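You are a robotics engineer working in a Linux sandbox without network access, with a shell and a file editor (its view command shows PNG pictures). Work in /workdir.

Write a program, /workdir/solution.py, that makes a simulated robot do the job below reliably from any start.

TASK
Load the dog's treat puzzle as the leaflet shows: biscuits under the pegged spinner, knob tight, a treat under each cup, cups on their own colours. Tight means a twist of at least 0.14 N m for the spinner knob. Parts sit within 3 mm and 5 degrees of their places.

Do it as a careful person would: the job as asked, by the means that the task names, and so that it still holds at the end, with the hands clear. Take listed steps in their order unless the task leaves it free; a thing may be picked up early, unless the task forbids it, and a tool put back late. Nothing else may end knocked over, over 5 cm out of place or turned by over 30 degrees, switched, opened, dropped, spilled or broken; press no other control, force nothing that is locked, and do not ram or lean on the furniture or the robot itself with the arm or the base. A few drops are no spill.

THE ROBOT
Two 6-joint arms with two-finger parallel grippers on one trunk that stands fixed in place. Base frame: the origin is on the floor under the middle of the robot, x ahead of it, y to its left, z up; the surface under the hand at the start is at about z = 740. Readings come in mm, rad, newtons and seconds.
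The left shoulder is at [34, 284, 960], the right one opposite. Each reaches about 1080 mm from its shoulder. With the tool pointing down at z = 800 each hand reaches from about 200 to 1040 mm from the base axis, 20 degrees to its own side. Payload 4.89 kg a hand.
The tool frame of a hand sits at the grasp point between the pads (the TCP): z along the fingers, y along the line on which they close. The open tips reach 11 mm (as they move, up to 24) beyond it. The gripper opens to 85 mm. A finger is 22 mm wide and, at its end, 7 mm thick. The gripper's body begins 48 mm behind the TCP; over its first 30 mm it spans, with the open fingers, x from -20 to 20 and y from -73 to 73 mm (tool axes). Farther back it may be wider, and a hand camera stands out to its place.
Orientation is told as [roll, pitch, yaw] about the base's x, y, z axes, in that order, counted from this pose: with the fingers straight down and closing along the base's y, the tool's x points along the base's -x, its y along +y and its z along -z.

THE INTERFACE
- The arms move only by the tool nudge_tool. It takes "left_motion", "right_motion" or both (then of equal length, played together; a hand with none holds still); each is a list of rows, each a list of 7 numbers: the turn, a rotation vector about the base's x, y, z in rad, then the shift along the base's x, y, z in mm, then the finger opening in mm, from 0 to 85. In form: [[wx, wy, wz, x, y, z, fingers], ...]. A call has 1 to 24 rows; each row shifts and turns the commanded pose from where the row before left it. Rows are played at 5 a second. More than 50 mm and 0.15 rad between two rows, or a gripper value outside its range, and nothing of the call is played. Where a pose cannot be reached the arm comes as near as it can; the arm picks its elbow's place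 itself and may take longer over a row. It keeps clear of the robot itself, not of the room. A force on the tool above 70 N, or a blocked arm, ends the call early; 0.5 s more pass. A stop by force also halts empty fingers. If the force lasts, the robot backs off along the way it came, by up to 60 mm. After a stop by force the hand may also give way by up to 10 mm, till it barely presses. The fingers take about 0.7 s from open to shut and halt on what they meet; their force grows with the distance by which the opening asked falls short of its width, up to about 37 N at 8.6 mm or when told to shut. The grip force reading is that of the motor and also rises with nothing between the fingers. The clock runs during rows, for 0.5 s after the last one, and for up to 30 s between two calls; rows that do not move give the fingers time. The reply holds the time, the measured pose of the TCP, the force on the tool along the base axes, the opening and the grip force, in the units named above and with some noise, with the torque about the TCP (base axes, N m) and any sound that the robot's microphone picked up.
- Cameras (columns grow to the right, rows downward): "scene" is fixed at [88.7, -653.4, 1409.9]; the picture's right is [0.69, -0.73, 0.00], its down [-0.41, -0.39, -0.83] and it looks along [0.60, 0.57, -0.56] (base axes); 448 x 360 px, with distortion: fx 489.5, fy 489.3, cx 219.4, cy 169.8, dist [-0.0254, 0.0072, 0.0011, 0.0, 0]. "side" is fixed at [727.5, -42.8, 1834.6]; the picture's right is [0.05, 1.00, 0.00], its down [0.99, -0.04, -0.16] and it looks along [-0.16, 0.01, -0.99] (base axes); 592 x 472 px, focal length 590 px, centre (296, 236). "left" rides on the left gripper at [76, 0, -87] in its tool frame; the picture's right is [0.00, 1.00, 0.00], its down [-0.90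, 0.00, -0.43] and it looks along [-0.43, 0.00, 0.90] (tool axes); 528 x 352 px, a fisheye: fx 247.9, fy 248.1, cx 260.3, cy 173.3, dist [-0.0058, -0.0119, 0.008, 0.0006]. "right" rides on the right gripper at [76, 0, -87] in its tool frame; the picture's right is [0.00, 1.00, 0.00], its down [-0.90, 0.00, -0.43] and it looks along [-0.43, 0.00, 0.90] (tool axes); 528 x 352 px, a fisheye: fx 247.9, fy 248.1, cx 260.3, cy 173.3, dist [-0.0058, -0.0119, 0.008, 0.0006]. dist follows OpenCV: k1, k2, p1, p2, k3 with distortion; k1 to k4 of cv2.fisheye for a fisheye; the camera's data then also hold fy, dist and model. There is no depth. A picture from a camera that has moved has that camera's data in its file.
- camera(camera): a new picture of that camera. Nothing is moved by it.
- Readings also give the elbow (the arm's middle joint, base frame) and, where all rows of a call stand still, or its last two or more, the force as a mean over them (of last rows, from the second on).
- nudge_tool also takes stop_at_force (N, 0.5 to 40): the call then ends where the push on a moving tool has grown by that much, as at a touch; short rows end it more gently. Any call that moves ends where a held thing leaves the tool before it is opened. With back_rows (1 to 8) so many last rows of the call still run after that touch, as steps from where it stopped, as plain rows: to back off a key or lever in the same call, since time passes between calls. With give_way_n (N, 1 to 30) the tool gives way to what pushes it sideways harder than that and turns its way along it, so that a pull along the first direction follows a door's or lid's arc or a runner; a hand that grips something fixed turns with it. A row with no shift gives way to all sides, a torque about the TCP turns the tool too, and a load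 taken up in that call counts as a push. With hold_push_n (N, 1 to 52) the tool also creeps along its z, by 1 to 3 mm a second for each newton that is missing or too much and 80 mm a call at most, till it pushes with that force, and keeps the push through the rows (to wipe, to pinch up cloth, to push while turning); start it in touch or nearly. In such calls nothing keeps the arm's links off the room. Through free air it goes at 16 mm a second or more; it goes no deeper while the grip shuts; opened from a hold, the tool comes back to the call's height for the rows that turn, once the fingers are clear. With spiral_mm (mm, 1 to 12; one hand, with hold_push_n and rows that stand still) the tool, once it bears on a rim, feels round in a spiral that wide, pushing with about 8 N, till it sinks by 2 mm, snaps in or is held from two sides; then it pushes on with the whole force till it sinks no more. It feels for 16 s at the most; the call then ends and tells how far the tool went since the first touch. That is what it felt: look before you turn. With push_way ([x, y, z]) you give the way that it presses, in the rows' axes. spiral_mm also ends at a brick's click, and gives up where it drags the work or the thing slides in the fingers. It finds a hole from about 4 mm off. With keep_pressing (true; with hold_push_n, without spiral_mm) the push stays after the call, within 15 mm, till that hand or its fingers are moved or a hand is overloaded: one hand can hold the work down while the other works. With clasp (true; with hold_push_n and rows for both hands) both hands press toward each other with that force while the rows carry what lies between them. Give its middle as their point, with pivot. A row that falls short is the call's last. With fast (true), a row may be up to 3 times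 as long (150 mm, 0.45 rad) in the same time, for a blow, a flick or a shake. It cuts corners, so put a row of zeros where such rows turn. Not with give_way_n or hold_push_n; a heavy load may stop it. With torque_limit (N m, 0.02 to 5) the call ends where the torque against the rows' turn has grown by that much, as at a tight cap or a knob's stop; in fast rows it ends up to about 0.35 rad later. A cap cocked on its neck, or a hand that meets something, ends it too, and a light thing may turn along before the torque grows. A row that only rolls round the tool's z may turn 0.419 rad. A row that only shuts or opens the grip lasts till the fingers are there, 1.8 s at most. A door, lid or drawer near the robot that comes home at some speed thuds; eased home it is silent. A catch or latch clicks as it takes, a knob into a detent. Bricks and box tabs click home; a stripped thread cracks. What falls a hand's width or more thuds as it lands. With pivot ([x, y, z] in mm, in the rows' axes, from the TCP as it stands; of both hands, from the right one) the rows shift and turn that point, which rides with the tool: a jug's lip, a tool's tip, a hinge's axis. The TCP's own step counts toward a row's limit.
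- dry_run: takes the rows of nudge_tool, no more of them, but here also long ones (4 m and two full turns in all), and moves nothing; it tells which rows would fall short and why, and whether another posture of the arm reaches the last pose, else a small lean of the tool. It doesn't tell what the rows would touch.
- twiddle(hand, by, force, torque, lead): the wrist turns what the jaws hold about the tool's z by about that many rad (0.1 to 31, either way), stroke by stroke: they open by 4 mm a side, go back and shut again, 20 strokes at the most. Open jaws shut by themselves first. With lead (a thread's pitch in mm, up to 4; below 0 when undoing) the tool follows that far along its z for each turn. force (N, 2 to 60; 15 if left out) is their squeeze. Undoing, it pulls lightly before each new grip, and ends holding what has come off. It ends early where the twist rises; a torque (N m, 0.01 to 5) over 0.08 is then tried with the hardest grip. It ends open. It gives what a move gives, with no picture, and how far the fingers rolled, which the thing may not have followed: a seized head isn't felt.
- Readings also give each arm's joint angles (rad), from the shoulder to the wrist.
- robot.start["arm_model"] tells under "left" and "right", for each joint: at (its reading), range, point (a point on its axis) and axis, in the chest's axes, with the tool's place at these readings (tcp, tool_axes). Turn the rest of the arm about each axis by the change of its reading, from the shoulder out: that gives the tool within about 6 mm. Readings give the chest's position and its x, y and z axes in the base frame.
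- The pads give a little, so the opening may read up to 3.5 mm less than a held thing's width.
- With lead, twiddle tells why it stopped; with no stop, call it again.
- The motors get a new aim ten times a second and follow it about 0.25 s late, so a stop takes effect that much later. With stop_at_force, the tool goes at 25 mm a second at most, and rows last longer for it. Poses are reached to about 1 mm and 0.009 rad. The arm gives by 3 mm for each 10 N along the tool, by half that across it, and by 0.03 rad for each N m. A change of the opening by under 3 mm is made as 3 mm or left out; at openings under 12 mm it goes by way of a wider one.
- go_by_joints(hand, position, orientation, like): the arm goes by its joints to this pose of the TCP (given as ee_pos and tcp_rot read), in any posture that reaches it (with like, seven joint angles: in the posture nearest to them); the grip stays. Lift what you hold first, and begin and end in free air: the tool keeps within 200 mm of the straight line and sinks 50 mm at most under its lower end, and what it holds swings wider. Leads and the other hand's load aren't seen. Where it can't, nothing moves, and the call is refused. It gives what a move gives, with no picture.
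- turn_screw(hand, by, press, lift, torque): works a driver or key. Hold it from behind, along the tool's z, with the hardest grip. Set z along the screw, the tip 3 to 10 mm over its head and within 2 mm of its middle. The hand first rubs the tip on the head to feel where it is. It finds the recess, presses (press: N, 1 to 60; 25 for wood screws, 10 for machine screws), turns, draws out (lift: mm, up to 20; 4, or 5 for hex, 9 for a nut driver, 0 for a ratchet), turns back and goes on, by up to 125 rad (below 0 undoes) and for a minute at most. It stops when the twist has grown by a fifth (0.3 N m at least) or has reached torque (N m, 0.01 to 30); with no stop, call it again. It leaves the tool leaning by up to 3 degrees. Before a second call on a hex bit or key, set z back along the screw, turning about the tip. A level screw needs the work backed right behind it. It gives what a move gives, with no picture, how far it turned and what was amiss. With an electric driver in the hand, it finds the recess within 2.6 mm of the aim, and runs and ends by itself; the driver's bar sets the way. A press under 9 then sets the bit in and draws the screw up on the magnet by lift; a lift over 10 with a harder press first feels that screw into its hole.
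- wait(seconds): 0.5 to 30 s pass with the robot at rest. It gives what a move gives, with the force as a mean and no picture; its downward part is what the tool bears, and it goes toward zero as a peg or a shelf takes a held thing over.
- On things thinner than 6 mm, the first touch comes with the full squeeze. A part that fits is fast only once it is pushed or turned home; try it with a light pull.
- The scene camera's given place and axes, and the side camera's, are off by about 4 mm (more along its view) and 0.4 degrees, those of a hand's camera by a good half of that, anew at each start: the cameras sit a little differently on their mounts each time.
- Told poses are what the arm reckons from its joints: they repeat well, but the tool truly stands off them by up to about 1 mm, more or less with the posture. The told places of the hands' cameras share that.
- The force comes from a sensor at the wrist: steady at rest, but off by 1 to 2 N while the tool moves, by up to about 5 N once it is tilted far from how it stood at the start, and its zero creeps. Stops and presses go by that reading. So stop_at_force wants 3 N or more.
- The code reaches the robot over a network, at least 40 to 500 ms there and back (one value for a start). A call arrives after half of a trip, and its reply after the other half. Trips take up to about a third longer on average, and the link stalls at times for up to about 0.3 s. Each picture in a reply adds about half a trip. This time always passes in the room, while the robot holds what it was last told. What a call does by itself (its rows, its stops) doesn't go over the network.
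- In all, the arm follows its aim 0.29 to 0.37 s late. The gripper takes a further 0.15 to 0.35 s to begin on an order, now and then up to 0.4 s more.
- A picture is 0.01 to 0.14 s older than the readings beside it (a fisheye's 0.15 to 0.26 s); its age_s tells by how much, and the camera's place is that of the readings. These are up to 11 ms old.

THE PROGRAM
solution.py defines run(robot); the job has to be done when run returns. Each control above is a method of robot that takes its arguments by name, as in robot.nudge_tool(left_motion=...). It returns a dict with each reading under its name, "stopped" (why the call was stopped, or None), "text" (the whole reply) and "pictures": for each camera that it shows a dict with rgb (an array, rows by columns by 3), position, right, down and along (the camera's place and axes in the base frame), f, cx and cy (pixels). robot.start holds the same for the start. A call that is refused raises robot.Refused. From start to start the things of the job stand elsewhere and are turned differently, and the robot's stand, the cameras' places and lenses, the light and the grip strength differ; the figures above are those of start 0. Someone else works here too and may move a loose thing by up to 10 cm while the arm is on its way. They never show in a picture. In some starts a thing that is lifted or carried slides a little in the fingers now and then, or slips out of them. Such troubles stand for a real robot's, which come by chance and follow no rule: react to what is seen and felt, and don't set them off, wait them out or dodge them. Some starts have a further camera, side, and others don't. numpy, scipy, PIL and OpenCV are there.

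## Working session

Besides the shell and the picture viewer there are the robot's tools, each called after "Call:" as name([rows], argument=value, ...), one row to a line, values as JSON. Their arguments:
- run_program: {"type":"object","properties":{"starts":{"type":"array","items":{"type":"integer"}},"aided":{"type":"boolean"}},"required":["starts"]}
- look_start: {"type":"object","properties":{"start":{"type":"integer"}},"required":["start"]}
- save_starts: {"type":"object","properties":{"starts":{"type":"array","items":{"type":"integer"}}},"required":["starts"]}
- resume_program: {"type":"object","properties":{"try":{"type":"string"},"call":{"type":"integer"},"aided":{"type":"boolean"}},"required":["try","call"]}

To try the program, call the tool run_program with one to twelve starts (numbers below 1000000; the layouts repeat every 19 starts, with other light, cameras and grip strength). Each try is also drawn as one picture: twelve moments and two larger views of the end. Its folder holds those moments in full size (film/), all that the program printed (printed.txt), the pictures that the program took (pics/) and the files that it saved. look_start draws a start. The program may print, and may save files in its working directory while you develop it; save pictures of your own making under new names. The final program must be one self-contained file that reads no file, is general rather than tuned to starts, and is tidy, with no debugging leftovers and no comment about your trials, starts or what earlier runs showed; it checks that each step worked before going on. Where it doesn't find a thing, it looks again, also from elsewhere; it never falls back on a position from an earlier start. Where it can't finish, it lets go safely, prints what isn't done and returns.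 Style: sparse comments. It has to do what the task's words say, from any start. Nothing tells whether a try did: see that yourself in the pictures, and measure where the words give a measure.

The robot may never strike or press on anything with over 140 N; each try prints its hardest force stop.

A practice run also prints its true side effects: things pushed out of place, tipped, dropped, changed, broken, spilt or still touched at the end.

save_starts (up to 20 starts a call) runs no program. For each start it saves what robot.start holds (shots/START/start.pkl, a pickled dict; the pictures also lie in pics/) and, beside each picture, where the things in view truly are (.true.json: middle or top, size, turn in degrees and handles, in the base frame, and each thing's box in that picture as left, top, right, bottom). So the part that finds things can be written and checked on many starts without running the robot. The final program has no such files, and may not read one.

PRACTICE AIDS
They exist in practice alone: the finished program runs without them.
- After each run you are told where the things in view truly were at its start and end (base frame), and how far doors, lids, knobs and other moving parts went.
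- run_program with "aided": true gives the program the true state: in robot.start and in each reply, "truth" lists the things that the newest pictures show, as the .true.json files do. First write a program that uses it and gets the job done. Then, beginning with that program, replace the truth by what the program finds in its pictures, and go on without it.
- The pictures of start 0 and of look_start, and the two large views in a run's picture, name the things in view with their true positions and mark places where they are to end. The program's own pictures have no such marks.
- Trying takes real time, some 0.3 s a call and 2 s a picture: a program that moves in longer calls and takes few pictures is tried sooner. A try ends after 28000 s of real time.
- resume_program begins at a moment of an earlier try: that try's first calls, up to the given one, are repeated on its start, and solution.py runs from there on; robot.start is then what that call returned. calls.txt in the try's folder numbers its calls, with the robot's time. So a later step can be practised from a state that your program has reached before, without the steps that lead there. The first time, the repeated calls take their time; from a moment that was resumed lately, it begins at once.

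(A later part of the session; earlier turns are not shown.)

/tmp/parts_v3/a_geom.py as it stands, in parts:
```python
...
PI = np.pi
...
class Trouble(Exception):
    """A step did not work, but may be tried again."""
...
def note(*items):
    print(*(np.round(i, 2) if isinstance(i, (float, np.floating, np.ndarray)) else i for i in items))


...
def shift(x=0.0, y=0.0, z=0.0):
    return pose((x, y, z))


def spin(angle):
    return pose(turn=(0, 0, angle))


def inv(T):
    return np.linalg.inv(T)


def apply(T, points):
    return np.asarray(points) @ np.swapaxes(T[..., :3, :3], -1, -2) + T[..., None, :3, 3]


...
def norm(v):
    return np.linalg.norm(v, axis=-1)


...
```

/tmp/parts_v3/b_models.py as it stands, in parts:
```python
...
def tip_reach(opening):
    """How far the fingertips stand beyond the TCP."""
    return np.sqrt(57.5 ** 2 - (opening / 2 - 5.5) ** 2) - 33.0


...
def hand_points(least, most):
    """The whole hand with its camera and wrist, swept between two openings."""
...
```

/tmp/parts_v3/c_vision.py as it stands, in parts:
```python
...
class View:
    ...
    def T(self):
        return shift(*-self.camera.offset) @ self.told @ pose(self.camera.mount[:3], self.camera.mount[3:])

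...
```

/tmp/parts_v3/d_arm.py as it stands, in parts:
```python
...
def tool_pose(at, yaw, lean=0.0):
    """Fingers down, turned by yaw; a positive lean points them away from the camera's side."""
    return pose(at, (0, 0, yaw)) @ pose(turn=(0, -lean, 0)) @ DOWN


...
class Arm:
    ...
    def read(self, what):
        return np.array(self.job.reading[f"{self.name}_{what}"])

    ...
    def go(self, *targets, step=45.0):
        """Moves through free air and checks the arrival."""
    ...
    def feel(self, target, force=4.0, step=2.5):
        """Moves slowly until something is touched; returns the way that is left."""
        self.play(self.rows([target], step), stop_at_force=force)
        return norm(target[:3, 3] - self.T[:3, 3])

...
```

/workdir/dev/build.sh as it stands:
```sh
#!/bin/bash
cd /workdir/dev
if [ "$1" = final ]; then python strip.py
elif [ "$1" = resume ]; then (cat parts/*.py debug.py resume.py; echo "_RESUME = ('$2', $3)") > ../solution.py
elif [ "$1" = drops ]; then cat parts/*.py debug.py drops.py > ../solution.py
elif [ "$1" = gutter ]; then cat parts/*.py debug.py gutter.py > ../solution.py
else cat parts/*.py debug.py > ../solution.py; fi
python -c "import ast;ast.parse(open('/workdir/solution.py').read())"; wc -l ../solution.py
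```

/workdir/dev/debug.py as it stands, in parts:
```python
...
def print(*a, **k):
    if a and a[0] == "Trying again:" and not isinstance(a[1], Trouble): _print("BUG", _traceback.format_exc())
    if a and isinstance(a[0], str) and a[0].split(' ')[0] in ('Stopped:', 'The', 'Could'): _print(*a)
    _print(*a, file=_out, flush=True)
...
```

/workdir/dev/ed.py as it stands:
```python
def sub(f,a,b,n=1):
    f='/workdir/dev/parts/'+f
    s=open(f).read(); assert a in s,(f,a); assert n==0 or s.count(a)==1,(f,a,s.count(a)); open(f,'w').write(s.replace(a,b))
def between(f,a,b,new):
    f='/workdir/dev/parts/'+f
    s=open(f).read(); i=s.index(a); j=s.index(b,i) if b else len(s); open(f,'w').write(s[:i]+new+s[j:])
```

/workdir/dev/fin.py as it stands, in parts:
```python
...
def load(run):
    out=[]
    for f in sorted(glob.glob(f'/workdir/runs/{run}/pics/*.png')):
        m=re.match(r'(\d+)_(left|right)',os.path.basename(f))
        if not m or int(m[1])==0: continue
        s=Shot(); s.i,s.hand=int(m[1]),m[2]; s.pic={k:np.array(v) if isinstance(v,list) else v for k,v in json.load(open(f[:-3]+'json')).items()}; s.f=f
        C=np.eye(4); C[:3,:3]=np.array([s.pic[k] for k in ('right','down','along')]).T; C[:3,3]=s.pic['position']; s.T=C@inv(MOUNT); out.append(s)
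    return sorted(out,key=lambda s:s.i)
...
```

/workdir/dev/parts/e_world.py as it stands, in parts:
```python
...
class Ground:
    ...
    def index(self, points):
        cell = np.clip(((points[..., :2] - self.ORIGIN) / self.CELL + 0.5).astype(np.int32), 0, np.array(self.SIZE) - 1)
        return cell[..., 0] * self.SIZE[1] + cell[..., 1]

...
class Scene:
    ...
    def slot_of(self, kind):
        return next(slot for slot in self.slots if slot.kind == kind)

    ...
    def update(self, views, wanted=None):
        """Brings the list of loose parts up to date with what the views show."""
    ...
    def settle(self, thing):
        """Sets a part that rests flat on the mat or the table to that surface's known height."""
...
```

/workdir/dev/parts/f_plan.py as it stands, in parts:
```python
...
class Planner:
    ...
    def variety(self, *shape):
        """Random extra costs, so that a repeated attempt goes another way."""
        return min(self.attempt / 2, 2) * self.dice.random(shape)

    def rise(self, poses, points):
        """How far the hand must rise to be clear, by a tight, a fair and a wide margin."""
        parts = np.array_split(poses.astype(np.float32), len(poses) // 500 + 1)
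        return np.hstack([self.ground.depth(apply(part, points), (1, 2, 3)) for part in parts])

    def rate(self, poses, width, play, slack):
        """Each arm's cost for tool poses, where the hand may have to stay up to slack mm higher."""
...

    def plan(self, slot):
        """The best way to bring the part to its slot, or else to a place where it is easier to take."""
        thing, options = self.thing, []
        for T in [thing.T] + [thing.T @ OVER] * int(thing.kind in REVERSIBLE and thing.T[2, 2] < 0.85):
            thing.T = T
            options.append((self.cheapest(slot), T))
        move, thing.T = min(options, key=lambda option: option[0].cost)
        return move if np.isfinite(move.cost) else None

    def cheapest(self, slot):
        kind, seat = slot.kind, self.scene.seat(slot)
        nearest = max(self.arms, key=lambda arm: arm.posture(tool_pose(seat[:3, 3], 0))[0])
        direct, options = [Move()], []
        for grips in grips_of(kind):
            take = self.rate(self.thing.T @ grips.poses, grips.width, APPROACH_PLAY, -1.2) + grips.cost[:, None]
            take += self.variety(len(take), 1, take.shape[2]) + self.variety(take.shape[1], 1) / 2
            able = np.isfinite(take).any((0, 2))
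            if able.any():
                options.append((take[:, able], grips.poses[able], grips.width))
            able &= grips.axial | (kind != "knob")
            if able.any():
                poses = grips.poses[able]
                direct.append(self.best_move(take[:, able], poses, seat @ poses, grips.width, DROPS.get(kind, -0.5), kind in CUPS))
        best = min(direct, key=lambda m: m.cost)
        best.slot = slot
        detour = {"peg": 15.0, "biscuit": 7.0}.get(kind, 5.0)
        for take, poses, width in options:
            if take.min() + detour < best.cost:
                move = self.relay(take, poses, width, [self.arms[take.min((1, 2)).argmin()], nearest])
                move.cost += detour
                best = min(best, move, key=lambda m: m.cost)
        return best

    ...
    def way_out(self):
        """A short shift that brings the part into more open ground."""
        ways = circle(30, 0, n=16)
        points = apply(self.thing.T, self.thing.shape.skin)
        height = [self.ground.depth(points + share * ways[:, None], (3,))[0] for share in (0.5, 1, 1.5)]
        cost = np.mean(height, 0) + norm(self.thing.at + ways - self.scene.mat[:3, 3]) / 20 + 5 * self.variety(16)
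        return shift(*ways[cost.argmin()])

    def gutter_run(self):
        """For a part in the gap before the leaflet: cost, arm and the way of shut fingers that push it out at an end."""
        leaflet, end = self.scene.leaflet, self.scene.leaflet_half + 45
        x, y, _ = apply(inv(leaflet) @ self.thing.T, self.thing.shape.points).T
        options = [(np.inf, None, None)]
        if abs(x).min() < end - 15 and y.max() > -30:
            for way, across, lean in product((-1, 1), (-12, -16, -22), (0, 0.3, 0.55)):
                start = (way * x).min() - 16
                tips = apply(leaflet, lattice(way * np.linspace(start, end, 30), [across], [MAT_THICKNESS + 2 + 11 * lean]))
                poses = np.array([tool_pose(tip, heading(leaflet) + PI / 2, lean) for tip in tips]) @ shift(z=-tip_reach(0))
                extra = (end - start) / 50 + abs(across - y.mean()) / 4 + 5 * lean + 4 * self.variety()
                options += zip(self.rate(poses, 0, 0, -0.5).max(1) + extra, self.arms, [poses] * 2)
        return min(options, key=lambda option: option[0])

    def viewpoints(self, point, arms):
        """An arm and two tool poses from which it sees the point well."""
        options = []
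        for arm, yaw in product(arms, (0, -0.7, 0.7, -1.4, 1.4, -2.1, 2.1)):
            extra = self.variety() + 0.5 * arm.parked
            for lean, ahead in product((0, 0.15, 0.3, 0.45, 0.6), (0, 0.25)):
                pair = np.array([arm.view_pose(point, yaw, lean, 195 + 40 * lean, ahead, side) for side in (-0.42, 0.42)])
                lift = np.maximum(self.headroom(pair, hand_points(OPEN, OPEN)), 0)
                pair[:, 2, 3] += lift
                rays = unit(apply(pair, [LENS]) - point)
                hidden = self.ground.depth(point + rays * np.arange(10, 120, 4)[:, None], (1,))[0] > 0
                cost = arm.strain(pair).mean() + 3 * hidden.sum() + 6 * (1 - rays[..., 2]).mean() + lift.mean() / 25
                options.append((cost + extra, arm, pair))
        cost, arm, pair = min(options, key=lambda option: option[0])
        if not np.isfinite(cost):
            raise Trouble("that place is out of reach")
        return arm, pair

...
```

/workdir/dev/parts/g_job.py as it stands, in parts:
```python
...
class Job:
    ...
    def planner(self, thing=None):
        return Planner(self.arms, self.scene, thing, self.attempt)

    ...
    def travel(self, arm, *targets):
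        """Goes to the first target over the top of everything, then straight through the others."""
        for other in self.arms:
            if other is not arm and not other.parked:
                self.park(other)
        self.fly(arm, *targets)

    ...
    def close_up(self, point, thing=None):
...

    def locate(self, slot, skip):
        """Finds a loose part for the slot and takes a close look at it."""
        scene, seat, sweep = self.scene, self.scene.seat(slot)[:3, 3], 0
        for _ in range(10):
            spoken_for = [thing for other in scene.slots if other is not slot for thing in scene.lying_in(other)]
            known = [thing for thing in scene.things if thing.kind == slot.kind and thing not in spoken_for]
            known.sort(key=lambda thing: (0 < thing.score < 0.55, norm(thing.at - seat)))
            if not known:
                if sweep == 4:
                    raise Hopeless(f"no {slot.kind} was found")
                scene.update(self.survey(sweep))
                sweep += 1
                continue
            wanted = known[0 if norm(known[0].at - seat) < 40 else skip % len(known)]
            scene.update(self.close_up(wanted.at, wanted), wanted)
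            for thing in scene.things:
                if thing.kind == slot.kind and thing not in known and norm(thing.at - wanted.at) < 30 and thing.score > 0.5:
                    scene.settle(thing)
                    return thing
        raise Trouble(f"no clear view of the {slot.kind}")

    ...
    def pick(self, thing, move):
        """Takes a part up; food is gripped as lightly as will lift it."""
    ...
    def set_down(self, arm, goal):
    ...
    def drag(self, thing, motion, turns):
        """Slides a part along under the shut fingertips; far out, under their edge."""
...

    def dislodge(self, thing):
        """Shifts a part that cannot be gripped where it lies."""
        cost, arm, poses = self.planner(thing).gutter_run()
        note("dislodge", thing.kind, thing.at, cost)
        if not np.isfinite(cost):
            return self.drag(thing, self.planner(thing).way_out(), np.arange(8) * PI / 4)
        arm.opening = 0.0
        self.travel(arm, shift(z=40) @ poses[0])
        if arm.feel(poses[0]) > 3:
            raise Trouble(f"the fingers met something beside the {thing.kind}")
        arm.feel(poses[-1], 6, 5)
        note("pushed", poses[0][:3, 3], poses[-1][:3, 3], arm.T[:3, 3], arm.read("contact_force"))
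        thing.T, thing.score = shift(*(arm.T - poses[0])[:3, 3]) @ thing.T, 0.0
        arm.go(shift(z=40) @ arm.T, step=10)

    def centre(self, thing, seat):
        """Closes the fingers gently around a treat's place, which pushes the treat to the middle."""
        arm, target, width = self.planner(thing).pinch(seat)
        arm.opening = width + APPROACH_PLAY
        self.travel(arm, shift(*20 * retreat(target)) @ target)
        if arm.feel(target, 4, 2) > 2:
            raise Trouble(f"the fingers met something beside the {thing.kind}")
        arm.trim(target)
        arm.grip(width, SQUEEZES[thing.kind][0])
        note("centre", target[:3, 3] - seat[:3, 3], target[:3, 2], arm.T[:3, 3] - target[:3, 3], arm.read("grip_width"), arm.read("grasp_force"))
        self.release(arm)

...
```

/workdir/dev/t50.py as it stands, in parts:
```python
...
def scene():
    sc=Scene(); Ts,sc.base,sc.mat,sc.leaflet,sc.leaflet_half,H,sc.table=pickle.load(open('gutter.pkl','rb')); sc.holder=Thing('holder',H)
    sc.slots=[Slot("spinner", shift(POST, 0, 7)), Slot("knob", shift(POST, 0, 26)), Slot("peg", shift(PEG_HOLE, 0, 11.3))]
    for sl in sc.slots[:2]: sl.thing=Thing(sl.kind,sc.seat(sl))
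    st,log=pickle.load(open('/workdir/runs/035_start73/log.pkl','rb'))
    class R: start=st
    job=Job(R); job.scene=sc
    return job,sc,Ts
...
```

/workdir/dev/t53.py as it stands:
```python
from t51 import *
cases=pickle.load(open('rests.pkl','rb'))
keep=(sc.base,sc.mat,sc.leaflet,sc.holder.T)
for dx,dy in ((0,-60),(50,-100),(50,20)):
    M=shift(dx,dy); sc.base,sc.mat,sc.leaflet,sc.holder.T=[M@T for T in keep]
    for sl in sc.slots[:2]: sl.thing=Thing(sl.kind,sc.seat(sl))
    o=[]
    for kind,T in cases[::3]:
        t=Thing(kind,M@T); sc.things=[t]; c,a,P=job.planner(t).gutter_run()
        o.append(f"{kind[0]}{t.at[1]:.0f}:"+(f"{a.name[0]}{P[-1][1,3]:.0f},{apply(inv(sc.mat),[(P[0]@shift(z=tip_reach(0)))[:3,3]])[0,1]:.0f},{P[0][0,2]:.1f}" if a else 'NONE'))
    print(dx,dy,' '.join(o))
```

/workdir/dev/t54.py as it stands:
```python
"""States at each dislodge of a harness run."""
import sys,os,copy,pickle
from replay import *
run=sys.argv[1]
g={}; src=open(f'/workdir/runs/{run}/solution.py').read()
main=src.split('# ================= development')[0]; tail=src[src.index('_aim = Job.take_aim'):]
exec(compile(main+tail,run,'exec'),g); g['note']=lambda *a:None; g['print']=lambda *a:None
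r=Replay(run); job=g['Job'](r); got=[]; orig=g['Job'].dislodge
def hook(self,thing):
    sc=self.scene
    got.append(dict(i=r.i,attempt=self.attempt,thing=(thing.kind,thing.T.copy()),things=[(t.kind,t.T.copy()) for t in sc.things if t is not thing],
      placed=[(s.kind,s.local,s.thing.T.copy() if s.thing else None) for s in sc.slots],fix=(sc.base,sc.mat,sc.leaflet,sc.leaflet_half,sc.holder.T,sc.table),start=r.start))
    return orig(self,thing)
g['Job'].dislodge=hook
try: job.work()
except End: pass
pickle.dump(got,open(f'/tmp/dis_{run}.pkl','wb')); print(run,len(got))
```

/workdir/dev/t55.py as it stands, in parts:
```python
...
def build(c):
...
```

```bash
cd /workdir && for s in 93 95 97; do echo "== $s"; grep -E "DROP|dislodge|pushed|Trying|Stopped|^move" runs/039_start$s/notes.txt | cut -c1-100 | grep -vE "direct|test drop" ; done; python - <<'EOF'
import pickle,glob,json
import numpy as np
xs=[]
for s in range(19):
    f=glob.glob(f'/workdir/shots/{s}/**/*.true.json',recursive=True)
    d={}
    for g in f:
        j=json.load(open(g))
        j=j if isinstance(j,list) else j.get('things',j)
        for t in j:
            if isinstance(t,dict) and 'name' in t: d[t['name']]=t
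    b=[t for n,t in d.items() if 'base' in n]
    if b: xs.append([round(v) for v in (b[0].get('centre') or b[0].get('middle'))[:2]])
print(xs)
EOF
```

```text
== 93
DROP biscuit [941.85 200.89 779.27] [ 0.39 -0.63 -0.67]
dislodge biscuit [939.83 190.79 750.61] inf
dislodge biscuit [939.15 199.03 750.3 ] inf
dislodge biscuit [934.84 203.04 748.13] inf
dislodge biscuit [935.06 207.97 747.89] inf
dislodge biscuit [935.76 212.66 747.71] inf
dislodge biscuit [935.87 217.47 747.91] inf
dislodge biscuit [935.48 218.86 747.32] inf
DROP knob [936.85 -34.07 779.78] [ 0.77  0.16 -0.62]
move knob right 9.2 relay 29.8 False [-10.21   2.74  17.96] [ 0.55 -0.15 -0.83]
move knob right 8.38 relay 29.8 False [ 0.   11.64 13.81] [-0.   -0.72 -0.7 ]
DROP peg [942.13 221.5  779.45] [ 0.22  0.14 -0.96]
move peg left 21.61 relay 16 False [ 5.23 19.52 20.82] [-0.22 -0.81 -0.54]
DROP blue [933.79  28.01 783.05] [ 0.4   0.02 -0.92]
== 95
DROP biscuit [837.58  97.45 780.42] [ 0.31  0.06 -0.95]
DROP knob [839.63  12.06 780.26] [ 0.38 -0.63 -0.68]
DROP peg [832.52 -24.82 780.43] [-0.07 -0.11 -0.99]
dislodge peg [836.18  -3.98 748.59] 8.81
pushed [833.07 -44.7  774.61] [834.5  231.38 774.64] [832.3  22.4 774.9] [-0.4  0.9  2. ]
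dislodge peg [838.38  37.88 748.35] 8.46
pushed [833.29  -2.82 774.61] [834.5  231.38 774.64] [832.8 230.8 776.7] [ 0.4 -1.4  3. ]
dislodge peg [839.93 235.85 748.61] 3.4
pushed [834.32 195.33 774.64] [834.5  231.38 774.64] [833.8 231.6 775.2] [ 0.  -0.7 -0.7]
dislodge peg [839.39 260.78 748.78] inf
DROP treat [ 838.7  -174.97  780.37] [-0.13 -0.16 -0.98]
dislodge treat [ 835.76 -189.25  750.36] 4.97
pushed [ 832.47 -161.31  774.59] [ 831.8  -288.61  774.58] [ 832.9 -289.2  773.8] [ 0.   0.4 -0.2]
move treat right 15.97 relay 20 False [ 0.   21.31 15.12] [-0.   -0.72 -0.7 ]
== 97
DROP biscuit [835.48 108.65 779.97] [ 0.69  0.22 -0.69]
DROP peg [837.46 157.08 779.78] [ 0.54  0.   -0.84]
move peg left 24.19 relay 9 False [ 5.89 21.99 -3.13] [-0.22 -0.81 -0.54]
DROP treat [830.66  -0.32 779.69] [ 0.6   0.21 -0.77]
dislodge treat [845.    -5.21 749.76] 7.36
pushed [840.45  22.37 774.01] [ 843.08 -214.23  773.98] [840.8 -24.7 775.5] [ 1.1 -1.8  0.9]
move treat left 20.52 relay 20 False [ -9.99 -17.31  13.33] [ 0.48  0.83 -0.27]
move treat left 11.78 relay 20 False [  5.3  -19.77  13.14] [-0.22  0.81 -0.54]
DROP blue [832.73 141.53 779.76] [ 0.5   0.4  -0.77]
Trying again: the orange has moved
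[[690, -40], [835, 133], [698, 93], [841, 3], [790, 10], [790, 47], [789, 68], [742, -85], [792, -4], [797, 26], [790, 10], [787, -98], [690, 10], [792, -68], [690, -90], [840, 10], [790, 10], [790, 110], [840, -40]]
```

```bash
cd /workdir/dev && for s in 94 98 100 93; do (timeout 570 python t54.py 039_start$s > /tmp/t54_$s.out 2>&1 &) ; done
cat > /tmp/e.py <<'EOF'
from ed import *
s=open('parts/f_plan.py').read()
a=s.index('    def gutter_run(self):'); b=s.index('    def viewpoints(')
s=s[:a]+'''    def gutter_run(self):
        """For a part in the gap before the leaflet: cost, arm and the way of shut fingers that push it out at an end."""
        leaflet, end, hand = self.scene.leaflet, self.scene.leaflet_half + 45, hand_points(0, 0)
        part = apply(inv(leaflet) @ self.thing.T, self.thing.shape.points)
        options = [(np.inf, None, None)]
        if abs(part[:, 0]).min() > end - 15 or part[:, 1].max() < -30:
            return options[0]
        for way, across, lean, turn in product((-1, 1), (-7, -12, -18), (0, 0.3, 0.55, 0.8), (0, -PI / 2, PI / 2)):
            start = (way * part[:, 0]).min() - 20
            tool = tool_pose((0, across, 0), PI / 2, lean) @ spin(turn) @ shift(z=-tip_reach(0))
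            poses = np.array([leaflet @ shift(way * x) @ tool for x in np.linspace(start, end, 30)])
            poses[:, 2, 3] += self.rise(poses, hand)[0].max() + 1
            miss = norm((apply(inv(leaflet) @ poses[0], hand) - part.mean(0))[:, 1:]).min()
            if miss < 0.7 * self.thing.shape.core:
                extra = (end - start) / 50 + miss + 4 * self.variety()
                options += zip(self.rate(poses, 0, 0, 0).max(1) + extra, self.arms, [poses] * 2)
        return min(options, key=lambda option: option[0])

'''+s[b:]
open('parts/f_plan.py','w').write(s)
EOF
PYTHONPATH=. python /tmp/e.py
cat > t56.py <<'EOF'
from t55 import *
import time
for f in sorted(glob.glob('/tmp/dis_*.pkl')):
    C=pickle.load(open(f,'rb'))
    for c in C[::max(1,len(C)//5)]:
        job,sc,t=build(c); t0=time.time(); cost,arm,P=job.planner(t).gutter_run()
        d=f"{arm.name} to {P[-1][1,3]:.0f} z{P[0][:3,2]} y{P[0][:3,1]} low {apply(P[0],hand_points(0,0))[:,2].min()-sc.table:.1f}" if np.isfinite(cost) else 'NONE'
        print(f[9:-4],c['i'],t.kind,t.at,f'{cost:.1f}',d,f'{time.time()-t0:.1f}s')
EOF
sleep 330; cat /tmp/t54_*.out; python t56.py; python t53.py
```

```text
Traceback (most recent call last):
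  File "/workdir/dev/t54.py", line 15, in <module>
    try: job.work()
         ~~~~~~~~^^
  File "039_start100", line 1611, in work
  File "039_start100", line 1596, in fill
Hopeless: the biscuit could not be put in its place
038_start101 1
039_start93 7
Traceback (most recent call last):
  File "/workdir/dev/t54.py", line 15, in <module>
    try: job.work()
         ~~~~~~~~^^
  File "039_start94", line 1611, in work
  File "039_start94", line 1596, in fill
Hopeless: the knob could not be put in its place
Traceback (most recent call last):
  File "/workdir/dev/t54.py", line 15, in <module>
    try: job.work()
         ~~~~~~~~^^
  File "039_start98", line 1611, in work
  File "039_start98", line 1596, in fill
Hopeless: the peg could not be put in its place
038_start101 87 biscuit [935.6 104.8 748. ] inf NONE 0.2s
038_start93 279 peg [935.3 149.7 750.4] inf NONE 0.2s
038_start93 287 peg [935.3 149.4 750. ] inf NONE 0.2s
038_start93 299 peg [935.8 149.8 749.6] 9.4 left to 385 z[ 0.3  0.  -1. ] y[-1.  -0.  -0.3] low 9.0 0.3s
038_start93 313 peg [939.9 184.3 747.4] 9.2 left to 386 z[ 0.3  0.  -1. ] y[-1.  -0.  -0.3] low 6.3 0.2s
038_start93 327 peg [943.2 216.2 747.3] 8.2 left to 386 z[-0.  0. -1.] y[-0.  1.  0.] low 9.1 0.2s
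038_start93 336 peg [941.  417.6 747.7] inf NONE 0.0s
038_start94 66 biscuit [988.7 -29.1 748.2] inf NONE 0.2s
038_start94 74 biscuit [988.4 -29.3 748.2] inf NONE 0.2s
038_start94 203 knob [991.7 -29.4 751.8] 13.8 right to -301 z[ 0.5 -0.  -0.9] y[ 0.9 -0.   0.5] low 4.7 0.3s
038_start94 400 orange [985.2 -95.5 766.9] inf NONE 0.2s
038_start94 409 orange [987.5 -94.5 765.1] inf NONE 0.2s
038_start94 418 orange [989.3 -97.7 764.8] inf NONE 0.2s
038_start94 427 orange [ 990.6 -108.5  764.5] inf NONE 0.2s
038_start98 215 peg [974.6  42.4 755.9] inf NONE 0.1s
038_start98 223 peg [974.2  42.6 756.6] inf NONE 0.1s
039_start93 66 biscuit [939.8 190.8 750.6] inf NONE 0.1s
039_start93 75 biscuit [939.2 199.  750.3] inf NONE 0.2s
039_start93 84 biscuit [934.8 203.  748.1] inf NONE 0.1s
039_start93 93 biscuit [935.1 208.  747.9] inf NONE 0.1s
039_start93 102 biscuit [935.8 212.7 747.7] inf NONE 0.1s
039_start93 119 biscuit [935.9 217.5 747.9] inf NONE 0.1s
039_start93 128 biscuit [935.5 218.9 747.3] inf NONE 0.1s
0 -60 t9:r-210,163,0.5 t-80:r-210,152,0.3 t110:l310,158,0.3 t-94:r-210,163,0.5 t54:l310,158,0.3 t-67:r-210,163,0.5 k99:l310,152,0.3 k26:l310,152,0.3 k68:l310,158,0.3 k51:l310,152,0.3 k-78:r-210,158,0.3 p-46:r-210,158,0.3 p188:l310,163,0.3 p180:l310,163,0.3 p-66:r-210,158,0.3 p76:l310,163,0.3 r78:l310,152,0.3 r4:r-210,163,0.5 r54:l310,152,0.3 r-98:r-210,163,0.5 r-58:r-210,152,0.3 r27:l310,152,0.3 b-93:r-210,152,0.3 b179:l310,158,0.3 b-62:r-210,163,0.3 b10:r-210,163,0.5 b172:l310,152,0.3
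50 -100 t-31:r-250,163,0.5 t-120:r-250,158,0.5 t70:l270,163,0.5 t-134:r-250,163,0.5 t14:l270,158,0.5 t-107:r-250,163,0.5 k59:l270,158,0.5 k-14:r-250,158,0.5 k28:l270,158,0.5 k11:l270,152,0.5 k-118:r-250,163,0.5 p-86:r-250,158,0.5 p148:l270,158,0.3 p140:l270,158,0.5 p-106:r-250,163,0.5 p36:l270,158,0.5 r38:l270,152,0.5 r-36:r-250,163,0.5 r14:l270,152,0.5 r-138:r-250,163,0.5 r-98:r-250,163,0.5 r-13:r-250,152,0.5 b-133:r-250,158,0.5 b139:l270,158,0.5 b-102:r-250,158,0.5 b-30:r-250,158,0.5 b132:l270,152,0.3
50 20 t89:l390,163,0.5 t-0:r-130,152,0.5 t190:l390,158,0.3 t-14:r-130,158,0.5 t134:l390,158,0.3 t13:l390,158,0.5 k179:l390,152,0.3 k106:l390,152,0.3 k148:l390,152,0.3 k131:l390,152,0.3 k2:NONE p34:l390,163,0.5 p268:l390,158,0.3 p260:l390,163,0.3 p14:NONE p156:l390,158,0.5 r158:l390,152,0.3 r84:l390,158,0.5 r134:l390,152,0.3 r-18:r-130,152,0.5 r22:r-130,163,0.7 r107:l390,152,0.5 b-13:r-130,152,0.5 b259:l390,158,0.3 b18:NONE b90:l390,158,0.5 b252:l390,152,0.3
```

```bash
cd /workdir/dev && sed -i 's/^except End: pass/except (End,g["Hopeless"]): pass/' t54.py && rm /tmp/dis_038* && for s in 94 98 100; do (timeout 570 python t54.py 039_start$s > /tmp/t54_$s.out 2>&1 &) ; done
cat > /tmp/e.py <<'EOF'
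from ed import *
s=open('parts/g_job.py').read()
a=s.index('    def dislodge(self, thing):'); b=s.index('    def centre(')
s=s[:a]+'''    def push(self, thing, arm, poses):
        arm.opening = 0.0
        self.travel(arm, shift(z=40) @ poses[0])
        if arm.feel(poses[0]) > 3:
            raise Trouble(f"the fingers met something beside the {thing.kind}")
        arm.feel(poses[-1], 6, 5)
        note("pushed", poses[0][:3, 3], poses[-1][:3, 3], arm.T[:3, 3], arm.read("contact_force"))
        thing.T, thing.score = shift(*(arm.T - poses[0])[:3, 3]) @ thing.T, 0.0
        arm.go(shift(z=40) @ arm.T, step=10)

    def set_aside(self, wanted):
        thing = self.examine(wanted)
        move = thing and self.planner(thing).plan(self.scene.slot_of(thing.kind), aside=True)
        note("aside", wanted.kind, wanted.at, move and move.goal[:3, 3])
        if move:
            self.pick(thing, move)
            self.set_down(move.arm, move.goal)
        return bool(move)

    def dislodge(self, thing):
        """Frees a part that cannot be gripped where it lies, by shifting it or what hems it in."""
        cost, arm, poses = self.planner(thing).gutter_run()
        note("dislodge", thing.kind, thing.at, cost)
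        if np.isfinite(cost):
            return self.push(thing, arm, poses)
        near = [other for other in self.scene.things if other is not thing and norm(other.at - thing.at) < 90]
        near.sort(key=lambda other: norm(other.at - thing.at))
        if self.attempt < 2 or not any(self.set_aside(other) for other in near):
            self.drag(thing, self.planner(thing).way_out(), np.arange(8) * PI / 4)

'''+s[b:]
open('parts/g_job.py','w').write(s)
sub('g_job.py','''    def locate(self, slot, skip):''','''    def examine(self, wanted):
        """Takes a close look at a known part; None if it is not there."""
        scene, before = self.scene, self.scene.things
        scene.update(self.close_up(wanted.at, wanted), wanted)
        for thing in scene.things:
            if thing.kind == wanted.kind and thing not in before and norm(thing.at - wanted.at) < 30 and thing.score > 0.5:
                scene.settle(thing)
                return thing
        return None

    def locate(self, slot, skip):''')
sub('g_job.py','''            wanted = known[0 if norm(known[0].at - seat) < 40 else skip % len(known)]
            scene.update(self.close_up(wanted.at, wanted), wanted)
            for thing in scene.things:
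                if thing.kind == slot.kind and thing not in known and norm(thing.at - wanted.at) < 30 and thing.score > 0.5:
                    scene.settle(thing)
                    return thing
''','''            thing = self.examine(known[0 if norm(known[0].at - seat) < 40 else skip % len(known)])
            if thing:
                return thing
''')
sub('f_plan.py','''    def plan(self, slot):
        """The best way to bring the part to its slot, or else to a place where it is easier to take."""''','''    def plan(self, slot, aside=False):
        """The best way to bring the part to its slot, or else aside to a place where it is easier to take."""''')
sub('f_plan.py',"options.append((self.cheapest(slot), T))","options.append((self.cheapest(slot, aside), T))")
sub('f_plan.py',"def cheapest(self, slot):","def cheapest(self, slot, aside):")
sub('f_plan.py','''            if able.any():
                poses = grips.poses[able]''','''            if able.any() and not aside:
                poses = grips.poses[able]''')
EOF
PYTHONPATH=. python /tmp/e.py; ./build.sh gutter; sleep 400; cat /tmp/t54_{94,98,100}.out; python t56.py
```

```text
1726 ../solution.py
039_start94 43
039_start98 10
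039_start100 22
039_start100 67 biscuit [939.9  -6.9 747.9] inf NONE 0.2s
039_start100 125 biscuit [935.2 -22.2 747.9] inf NONE 0.2s
039_start100 159 biscuit [935.9 -22.1 748. ] inf NONE 0.2s
039_start100 203 biscuit [935.3 -20.9 749.4] inf NONE 0.2s
039_start100 239 biscuit [935.1 -19.5 748.9] inf NONE 0.2s
039_start100 283 biscuit [933.  -20.4 749.9] inf NONE 0.2s
039_start93 66 biscuit [939.8 190.8 750.6] inf NONE 0.2s
039_start93 75 biscuit [939.2 199.  750.3] inf NONE 0.2s
039_start93 84 biscuit [934.8 203.  748.1] inf NONE 0.2s
039_start93 93 biscuit [935.1 208.  747.9] inf NONE 0.2s
039_start93 102 biscuit [935.8 212.7 747.7] inf NONE 0.2s
039_start93 119 biscuit [935.9 217.5 747.9] inf NONE 0.2s
039_start93 128 biscuit [935.5 218.9 747.3] inf NONE 0.2s
039_start94 68 biscuit [988.9 -29.1 748.3] 14.3 right to -301 z[ 0.5 -0.  -0.9] y[-0.9  0.  -0.5] low 10.1 0.3s
039_start94 273 knob [988.6  68.1 754.9] 7.7 left to 219 z[ 0.5 -0.  -0.9] y[ 0.9 -0.   0.5] low 9.1 0.3s
039_start94 353 knob [988.9  63.4 754.9] 7.1 left to 219 z[ 0.5 -0.  -0.9] y[0. 1. 0.] low 12.9 0.3s
039_start94 445 knob [993.3  60.8 755.6] 8.4 left to 219 z[ 0.5 -0.  -0.9] y[ 0.9 -0.   0.5] low 3.6 0.3s
039_start94 529 knob [990.4  28.2 751.8] 11.1 left to 219 z[ 0.5 -0.  -0.9] y[-0.9  0.  -0.5] low 3.6 0.3s
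039_start94 617 knob [991.3  31.4 751.6] 11.8 left to 219 z[ 0.5 -0.  -0.9] y[-0.9  0.  -0.5] low 9.1 0.3s
039_start98 151 knob [989.2  77.4 757. ] inf NONE 0.2s
039_start98 258 peg [993.   79.9 748.4] 8.8 left to 219 z[ 0.5  0.  -0.9] y[-0.9 -0.  -0.5] low 3.6 0.3s
039_start98 274 peg [993.3  79.9 747.6] 11.9 left to 219 z[ 0.5  0.  -0.9] y[0.9 0.  0.5] low 3.6 0.2s
039_start98 294 peg [993.4  80.3 748.1] 10.3 left to 219 z[ 0.5  0.  -0.9] y[0.9 0.  0.5] low 3.6 0.3s
039_start98 310 peg [993.9  80.6 748. ] 9.5 left to 219 z[ 0.5  0.  -0.9] y[0.9 0.  0.5] low 3.6 0.3s
```

Call:
run_program(starts=[100,94,98,93,110,91], aided=true)

```text
start 100: the program ran to its end; ended at 1377 s after 599 calls; force stops 0; side effects: none; picture: runs/040_start100/film.png
truly, at the start (base frame, mm): treat puzzle base middle [790.0, 47.0, 775.0], turned -90.0 degrees; bone biscuit middle [633.0, 206.0, 755.0], turned -136.0 degrees; bone biscuit middle [704.0, 403.0, 756.0], turned 11.0 degrees; bone spinner middle [738.0, 283.0, 755.0], turned -102.0 degrees; lock peg middle [917.0, -99.0, 772.0], turned 0.0 degrees; round treat middle [915.0, -58.0, 756.0], turned -34.0 degrees; red paw cup middle [797.0, -310.0, 766.0], turned 60.0 degrees; round treat middle [621.0, 118.0, 750.0], turned -89.0 degrees; orange paw cup middle [778.0, -157.0, 766.0], turned 96.0 degrees; round treat middle [875.0, -296.0, 756.0], turned 49.0 degrees; blue paw cup middle [652.0, -273.0, 766.0], turned 32.0 degrees; spinner knob middle [916.0, 19.0, 759.0], turned 155.0 degrees; grey feeding mat middle [780.0, 47.0, 754.0], turned -90.0 degrees
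truly, at the end (base frame, mm): treat puzzle base middle [790.0, 47.0, 775.0], turned -90.0 degrees; bone biscuit middle [792.0, 144.0, 766.0], turned 180.0 degrees; bone biscuit middle [791.0, 32.0, 766.0], turned 179.0 degrees; bone spinner middle [791.0, 87.0, 783.0], turned 90.0 degrees; lock peg middle [791.0, 55.0, 787.0], turned 96.0 degrees; round treat middle [735.0, -50.0, 784.0], turned -178.0 degrees; red paw cup middle [734.0, -51.0, 794.0], turned -91.0 degrees; round treat middle [790.0, -50.0, 784.0], turned 115.0 degrees; orange paw cup middle [790.0, -51.0, 794.0], turned -90.0 degrees; round treat middle [844.0, -51.0, 784.0], turned 73.0 degrees; blue paw cup middle [845.0, -51.0, 794.0], turned -90.0 degrees; spinner knob middle [790.0, 87.0, 802.0], turned -173.0 degrees
The puzzle is loaded.
calls 599 pics 159

start 94: the program ran to its end; ended at 1193 s after 506 calls; force stops 0; side effects: none; picture: runs/040_start94/film.png
truly, at the start (base frame, mm): treat puzzle base middle [840.0, -40.0, 775.0], turned -90.0 degrees; bone biscuit middle [973.0, -64.0, 756.0], turned 103.0 degrees; bone biscuit middle [756.0, 282.0, 756.0], turned 66.0 degrees; bone spinner middle [890.0, 285.0, 755.0], turned -120.0 degrees; lock peg middle [792.0, -414.0, 772.0], turned 124.0 degrees; round treat middle [675.0, -304.0, 748.0], turned 105.0 degrees; red paw cup middle [844.0, -397.0, 766.0], turned -100.0 degrees; round treat middle [674.0, -169.0, 751.0], turned -53.0 degrees; orange paw cup middle [689.0, -110.0, 766.0], turned -90.0 degrees; round treat middle [956.0, -282.0, 756.0], turned -147.0 degrees; blue paw cup middle [788.0, -295.0, 766.0], turned 171.0 degrees; spinner knob middle [809.0, 139.0, 759.0], turned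 14.0 degrees
truly, at the end (base frame, mm): treat puzzle base middle [840.0, -40.0, 775.0], turned -90.0 degrees; bone biscuit middle [839.0, -56.0, 766.0], turned -179.0 degrees; bone biscuit middle [840.0, 56.0, 766.0], turned 0.0 degrees; bone spinner middle [840.0, 0.0, 783.0], turned 90.0 degrees; lock peg middle [839.0, -32.0, 787.0], turned -134.0 degrees; round treat middle [785.0, -138.0, 784.0], turned 82.0 degrees; red paw cup middle [784.0, -138.0, 794.0], turned -89.0 degrees; round treat middle [839.0, -137.0, 784.0], turned -36.0 degrees; orange paw cup middle [841.0, -137.0, 794.0], turned -90.0 degrees; round treat middle [895.0, -137.0, 784.0], turned -127.0 degrees; blue paw cup middle [895.0, -137.0, 794.0], turned -90.0 degrees; spinner knob middle [839.0, 0.0, 802.0], turned 83.0 degrees
The puzzle is loaded.
calls 506 pics 137

start 98: the program ran to its end; ended at 2335 s after 1028 calls; force stops 0; side effects: none; picture: runs/040_start98/film.png
truly, at the start (base frame, mm): treat puzzle base middle [841.0, 3.0, 775.0], turned -90.0 degrees; bone biscuit middle [791.0, 231.0, 756.0], turned -165.0 degrees; bone biscuit middle [956.0, 314.0, 756.0], turned -130.0 degrees; bone spinner middle [679.0, 214.0, 754.0], turned -92.0 degrees; lock peg middle [963.0, 134.0, 772.0], turned 178.0 degrees; round treat middle [687.0, -294.0, 756.0], turned 180.0 degrees; red paw cup middle [702.0, -102.0, 766.0], turned 72.0 degrees; round treat middle [902.0, -206.0, 756.0], turned -113.0 degrees; orange paw cup middle [717.0, -362.0, 766.0], turned 162.0 degrees; round treat middle [721.0, -10.0, 756.0], turned 37.0 degrees; blue paw cup middle [929.0, -327.0, 766.0], turned 35.0 degrees; spinner knob middle [713.0, 93.0, 759.0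], turned 13.0 degrees; grey feeding mat middle [831.0, 3.0, 754.0], turned -90.0 degrees
truly, at the end (base frame, mm): treat puzzle base middle [841.0, 3.0, 775.0], turned -90.0 degrees; bone biscuit middle [841.0, 99.0, 766.0], turned 179.0 degrees; bone biscuit middle [840.0, -13.0, 766.0], turned 180.0 degrees; bone spinner middle [841.0, 43.0, 783.0], turned -90.0 degrees; lock peg middle [841.0, 12.0, 787.0], turned -65.0 degrees; round treat middle [840.0, -95.0, 784.0], turned -165.0 degrees; red paw cup middle [702.0, -102.0, 766.0], turned 72.0 degrees; round treat middle [992.0, -5.0, 748.0], turned -169.0 degrees; orange paw cup middle [717.0, -362.0, 766.0], turned 162.0 degrees; round treat middle [896.0, -95.0, 784.0], turned 27.0 degrees; blue paw cup middle [929.0, -327.0, 766.0], turned 35.0 degrees; spinner knob middle [841.0, 43.0, 802.0], turned -164.0 degrees
Stopped: the treat could not be put in its place. Not done: treat, blue, orange, red.
calls 1028 pics 279

start 93: the program ran to its end; ended at 974 s after 440 calls; force stops 0; side effects: none; picture: runs/040_start93/film.png
truly, at the start (base frame, mm): treat puzzle base middle [790.0, 110.0, 775.0], turned -90.0 degrees; bone biscuit middle [650.0, 388.0, 756.0], turned 65.0 degrees; bone biscuit middle [712.0, 489.0, 756.0], turned -134.0 degrees; bone spinner middle [828.0, 476.0, 755.0], turned -132.0 degrees; lock peg middle [921.0, 152.0, 772.0], turned 99.0 degrees; round treat middle [919.0, -138.0, 756.0], turned 53.0 degrees; red paw cup middle [761.0, -277.0, 765.0], turned -166.0 degrees; round treat middle [828.0, -122.0, 756.0], turned 171.0 degrees; orange paw cup middle [649.0, 41.0, 766.0], turned 136.0 degrees; round treat middle [727.0, -214.0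, 756.0], turned 149.0 degrees; blue paw cup middle [627.0, -124.0, 764.0], turned -17.0 degrees; spinner knob middle [837.0, 342.0, 759.0], turned 70.0 degrees; grey feeding mat middle [780.0, 110.0, 754.0], turned -90.0 degrees
truly, at the end (base frame, mm): treat puzzle base middle [790.0, 110.0, 775.0], turned -90.0 degrees; bone biscuit middle [791.0, 205.0, 766.0], turned 0.0 degrees; bone biscuit middle [789.0, 93.0, 766.0], turned -180.0 degrees; bone spinner middle [790.0, 150.0, 783.0], turned 90.0 degrees; lock peg middle [790.0, 118.0, 787.0], turned 39.0 degrees; round treat middle [791.0, 13.0, 784.0], turned 50.0 degrees; red paw cup middle [734.0, 11.0, 794.0], turned -90.0 degrees; round treat middle [846.0, 12.0, 784.0], turned 176.0 degrees; orange paw cup middle [790.0, 12.0, 794.0], turned -90.0 degrees; round treat middle [736.0, 12.0, 784.0], turned 179.0 degrees; blue paw cup middle [845.0, 12.0, 794.0], turned -91.0 degrees; spinner knob middle [790.0, 150.0, 802.0], turned -53.0 degrees
The puzzle is loaded.
calls 440 pics 124

start 110: the program ran to its end; ended at 1328 s after 622 calls; force stops 0; side effects: none; picture: runs/040_start110/film.png
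truly, at the start (base frame, mm): treat puzzle base middle [840.0, 10.0, 775.0], turned -90.0 degrees; bone biscuit middle [750.0, 377.0, 756.0], turned -71.0 degrees; bone biscuit middle [966.0, 111.0, 756.0], turned 59.0 degrees; bone spinner middle [877.0, 361.0, 755.0], turned 122.0 degrees; lock peg middle [761.0, -175.0, 772.0], turned -62.0 degrees; round treat middle [668.0, 18.0, 750.0], turned 96.0 degrees; red paw cup middle [872.0, -337.0, 766.0], turned -18.0 degrees; round treat middle [704.0, -139.0, 756.0], turned 157.0 degrees; orange paw cup middle [698.0, -187.0, 766.0], turned -89.0 degrees; round treat middle [772.0, -358.0, 756.0], turned -166.0 degrees; blue paw cup middle [672.0, -329.0, 763.0], turned -161.0 degrees; spinner knob middle [837.0, 193.0, 759.0], turned 60.0 degrees; grey feeding mat middle [830.0, 10.0, 754.0], turned -90.0 degrees
truly, at the end (base frame, mm): treat puzzle base middle [840.0, 10.0, 775.0], turned -90.0 degrees; bone biscuit middle [842.0, -6.0, 766.0], turned 180.0 degrees; bone biscuit middle [842.0, 106.0, 766.0], turned 0.0 degrees; bone spinner middle [841.0, 50.0, 783.0], turned 90.0 degrees; lock peg middle [841.0, 18.0, 787.0], turned -158.0 degrees; round treat middle [839.0, -88.0, 784.0], turned 89.0 degrees; red paw cup middle [786.0, -88.0, 794.0], turned -90.0 degrees; round treat middle [895.0, -88.0, 784.0], turned 104.0 degrees; orange paw cup middle [840.0, -88.0, 794.0], turned -89.0 degrees; round treat middle [785.0, -88.0, 784.0], turned -151.0 degrees; blue paw cup middle [895.0, -88.0, 794.0], turned -90.0 degrees; spinner knob middle [840.0, 50.0, 802.0], turned 93.0 degrees
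The puzzle is loaded.
calls 622 pics 168

start 91: the program ran to its end; ended at 1222 s after 551 calls; force stops 0; side effects: none; picture: runs/040_start91/film.png
truly, at the start (base frame, mm): treat puzzle base middle [840.0, 10.0, 775.0], turned -90.0 degrees; bone biscuit middle [750.0, 377.0, 756.0], turned -71.0 degrees; bone biscuit middle [966.0, 111.0, 756.0], turned 59.0 degrees; bone spinner middle [877.0, 361.0, 755.0], turned 122.0 degrees; lock peg middle [761.0, -175.0, 772.0], turned -62.0 degrees; round treat middle [668.0, 17.0, 750.0], turned 96.0 degrees; red paw cup middle [872.0, -337.0, 766.0], turned -19.0 degrees; round treat middle [704.0, -139.0, 756.0], turned 157.0 degrees; orange paw cup middle [698.0, -187.0, 766.0], turned -89.0 degrees; round treat middle [772.0, -358.0, 756.0], turned -166.0 degrees; blue paw cup middle [672.0, -329.0, 763.0], turned -161.0 degrees; spinner knob middle [837.0, 193.0, 759.0], turned 60.0 degrees; grey feeding mat middle [830.0, 10.0, 754.0], turned -90.0 degrees
truly, at the end (base frame, mm): treat puzzle base middle [840.0, 10.0, 775.0], turned -90.0 degrees; bone biscuit middle [841.0, -7.0, 766.0], turned -179.0 degrees; bone biscuit middle [840.0, 106.0, 766.0], turned 1.0 degrees; bone spinner middle [840.0, 50.0, 783.0], turned 90.0 degrees; lock peg middle [840.0, 19.0, 787.0], turned -124.0 degrees; round treat middle [839.0, -88.0, 784.0], turned -96.0 degrees; red paw cup middle [785.0, -87.0, 794.0], turned -90.0 degrees; round treat middle [893.0, -88.0, 784.0], turned -37.0 degrees; orange paw cup middle [840.0, -88.0, 794.0], turned -90.0 degrees; round treat middle [786.0, -88.0, 784.0], turned -153.0 degrees; blue paw cup middle [895.0, -89.0, 794.0], turned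 -90.0 degrees; spinner knob middle [840.0, 50.0, 802.0], turned 115.0 degrees
The puzzle is loaded.
calls 551 pics 156
```

```bash
cd /workdir && wc -l solution.py && for s in 100 94 93 110 91; do echo "== $s"; grep -E "DROP|dislodge|aside|pushed|Trying|Stopped|BUG" runs/040_start$s/notes.txt | cut -c1-110 | grep -v "test drop" ; done; echo == 98; grep -E "DROP|dislodge|aside|pushed|Trying|Stopped|BUG|^move|drag touch" runs/040_start98/notes.txt | cut -c1-120 | grep -v "test drop" | head -60
```

```text
1726 solution.py
== 100
DROP biscuit [939.85 142.81 780.41] [ 0.65 -0.16 -0.74]
DROP knob [939.09 -27.93 780.04] [ 0.55  0.05 -0.83]
dislodge knob [940.36 -52.06 755.95] inf
dislodge knob [938.51 -46.42 754.65] inf
dislodge knob [941.5  -47.26 757.03] inf
DROP peg [932.51 118.97 781.08] [ 0.69  0.16 -0.7 ]
DROP treat [932.42  54.51 780.05] [ 0.66 -0.25 -0.71]
DROP red [934.24 -40.16 781.79] [ 0.03  0.61 -0.79]
== 94
DROP biscuit [986.19 -39.91 780.69] [ 0.59  0.35 -0.73]
dislodge biscuit [987.55 -29.38 748.16] 14.59
pushed [977.13  13.74 775.47] [ 976.45 -301.09  775.42] [ 977.6 -301.8  774.6] [0.6 0.3 0.9]
DROP knob [986.63 -68.8  780.05] [ 0.32 -0.68 -0.66]
DROP orange [983.83 -61.27 779.74] [ 0.6  -0.1  -0.79]
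== 93
DROP biscuit [938.86  17.19 779.48] [ 0.63 -0.19 -0.75]
DROP knob [933.37 279.88 779.46] [-0.02  0.37 -0.93]
DROP peg [941.94 221.61 779.46] [ 0.22  0.14 -0.96]
DROP blue [933.89  28.11 783.13] [ 0.4   0.02 -0.92]
== 110
DROP biscuit [984.83 140.47 780.27] [ 0.69  0.12 -0.72]
DROP knob [990.35 -16.74 780.41] [ 0.32 -0.46 -0.83]
DROP peg [987.74 -25.86 780.49] [ 0.6  -0.04 -0.8 ]
DROP treat [986.19 -56.45 780.59] [ 0.69 -0.06 -0.72]
DROP blue [ 983.46 -132.17  783.27] [ 0.45 -0.02 -0.89]
== 91
DROP biscuit [983.56 155.86 779.26] [ 0.31 -0.1  -0.95]
DROP knob [985.75  70.57 779.51] [ 0.58 -0.23 -0.78]
dislodge knob [990.32  63.82 754.08] 8.29
pushed [981.9   28.88 779.15] [983.   269.26 779.19] [981.7  69.4 777.8] [-0.2  0.3  1.2]
Trying again: the knob is not between the fingers
Trying again: the knob is not between the fingers
dislodge knob [991.68  90.99 754.  ] 8.08
pushed [982.02  55.55 779.03] [983.   269.26 779.06] [981.8 147.3 778. ] [-0.3 -0.2  1. ]
dislodge knob [991.88 170.88 754.46] 6.0
pushed [982.39 136.   779.03] [983.   269.26 779.06] [982.4 223.9 779.6] [-0.5 -0.3  1. ]
DROP peg [986.66 -53.81 779.14] [ 0.61 -0.03 -0.79]
DROP treat [ 984.11 -124.4   779.37] [ 0.53 -0.46 -0.71]
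dislodge treat [ 992.   -159.34  749.56] 5.51
pushed [ 981.69 -127.89  765.81] [ 981.13 -250.73  765.79] [ 981.7 -250.5  765.8] [ 0.4  0.9 -0.1]
== 98
move biscuit left 7.0 direct 45.7 True [ 0.    0.   23.32] [ 0.  0. -1.]
drag touch -0.06 [-0.5 -0.2  1.3]
move biscuit left 7.52 direct 45.7 True [ 0.    0.   23.32] [ 0.  0. -1.]
drag touch 0.42 [-0.7 -0.1  1.8]
move spinner left 2.61 direct 36 False [-2.71  0.   17.92] [ 0.15 -0.   -0.99]
move knob left 1.59 direct 29.8 True [ 0.    0.   18.73] [ 0.  0. -1.]
DROP knob [992.44  80.86 780.66] [ 0.64  0.09 -0.76]
move knob left 8.85 direct 29.8 False [ 0.    0.   27.73] [ 0.  0. -1.]
move peg left 2.6 direct 16 True [-1.15  0.31 29.97] [ 0.29 -0.08 -0.96]
DROP peg [992.31  58.47 779.82] [ 0.37 -0.32 -0.87]
dislodge peg [984.05  90.66 747.42] 9.57
pushed [974.24  45.69 772.85] [970.43 219.1  772.9 ] [970.8 221.2 772. ] [-2.   0.2  0. ]
dislodge peg [985.59 230.98 747.62] inf
drag touch -0.91 [-1.1 -0.3  0.9]
dislodge peg [991.39 230.67 747.92] inf
drag touch -2.02 [-0.5 -0.6  1.6]
dislodge peg [997.12 230.67 747.58] inf
drag touch -1.25 [-1.   0.5  0.3]
dislodge peg [1003.54  230.22  746.7 ] inf
drag touch -0.77 [-1.1  0.1  0.3]
dislodge peg [1009.55  228.8   746.82] inf
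drag touch -0.56 [-1.5  0.3  0.2]
dislodge peg [1019.56  255.04  747.83] inf
drag touch -1.21 [-1.2 -0.4  2.7]
dislodge peg [1019.77  255.45  747.36] inf
drag touch -1.4 [-1.   0.2  3.3]
dislodge peg [1018.64  253.84  747.38] inf
drag touch -1.26 [-0.7  0.2  1.1]
dislodge peg [1017.9   253.4   747.44] inf
drag touch -0.93 [-0.2  1.4  0.8]
dislodge peg [1017.52  252.83  747.99] inf
drag touch -1.62 [-1.5  0.2  1.1]
dislodge peg [1023.46  253.58  747.52] inf
drag touch -1.53 [-1.6  0.2  1. ]
dislodge peg [1029.06  253.63  746.19] inf
drag touch -0.08 [-1.9 -0.8  0.8]
dislodge peg [1038.85  252.6   747.81] inf
drag touch -1.98 [-1.7  0.4  2.6]
move peg left 32.65 relay 16 False [16.03 16.03 11.11] [-0.68 -0.68 -0.27]
move peg left 10.1 direct 16 False [ 0.   18.8  32.99] [-0.   -0.56 -0.83]
move treat right 4.3 direct 20 True [ 0.    0.   24.32] [ 0.  0. -1.]
DROP treat [991.89 -10.06 781.39] [ 0.41  0.51 -0.76]
dislodge treat [988.38   0.85 747.96] inf
drag touch 0.23 [0.7 0.3 1.2]
dislodge treat [989.1    2.15 747.96] inf
drag touch 0.13 [0.5 0.6 1.8]
dislodge treat [990.82   3.47 747.96] inf
drag touch 0.23 [0.2 0.6 2.5]
dislodge treat [990.8    3.67 747.96] inf
Trying again: no way to get at the treat
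dislodge treat [991.01   3.87 747.96] inf
Trying again: no way to get at the treat
move treat right 4.54 direct 20 True [ 0.    0.   21.32] [ 0.  0. -1.]
dislodge treat [990.85   3.76 747.96] inf
drag touch 0.33 [0.6 0.7 1.4]
dislodge treat [988.73   4.1  747.96] inf
drag touch 0.23 [0.1 0.5 2. ]
dislodge treat [990.83   5.88 747.96] inf
drag touch -0.77 [-2.3 -0.2  0. ]
dislodge treat [989.49   5.51 747.96] inf
```

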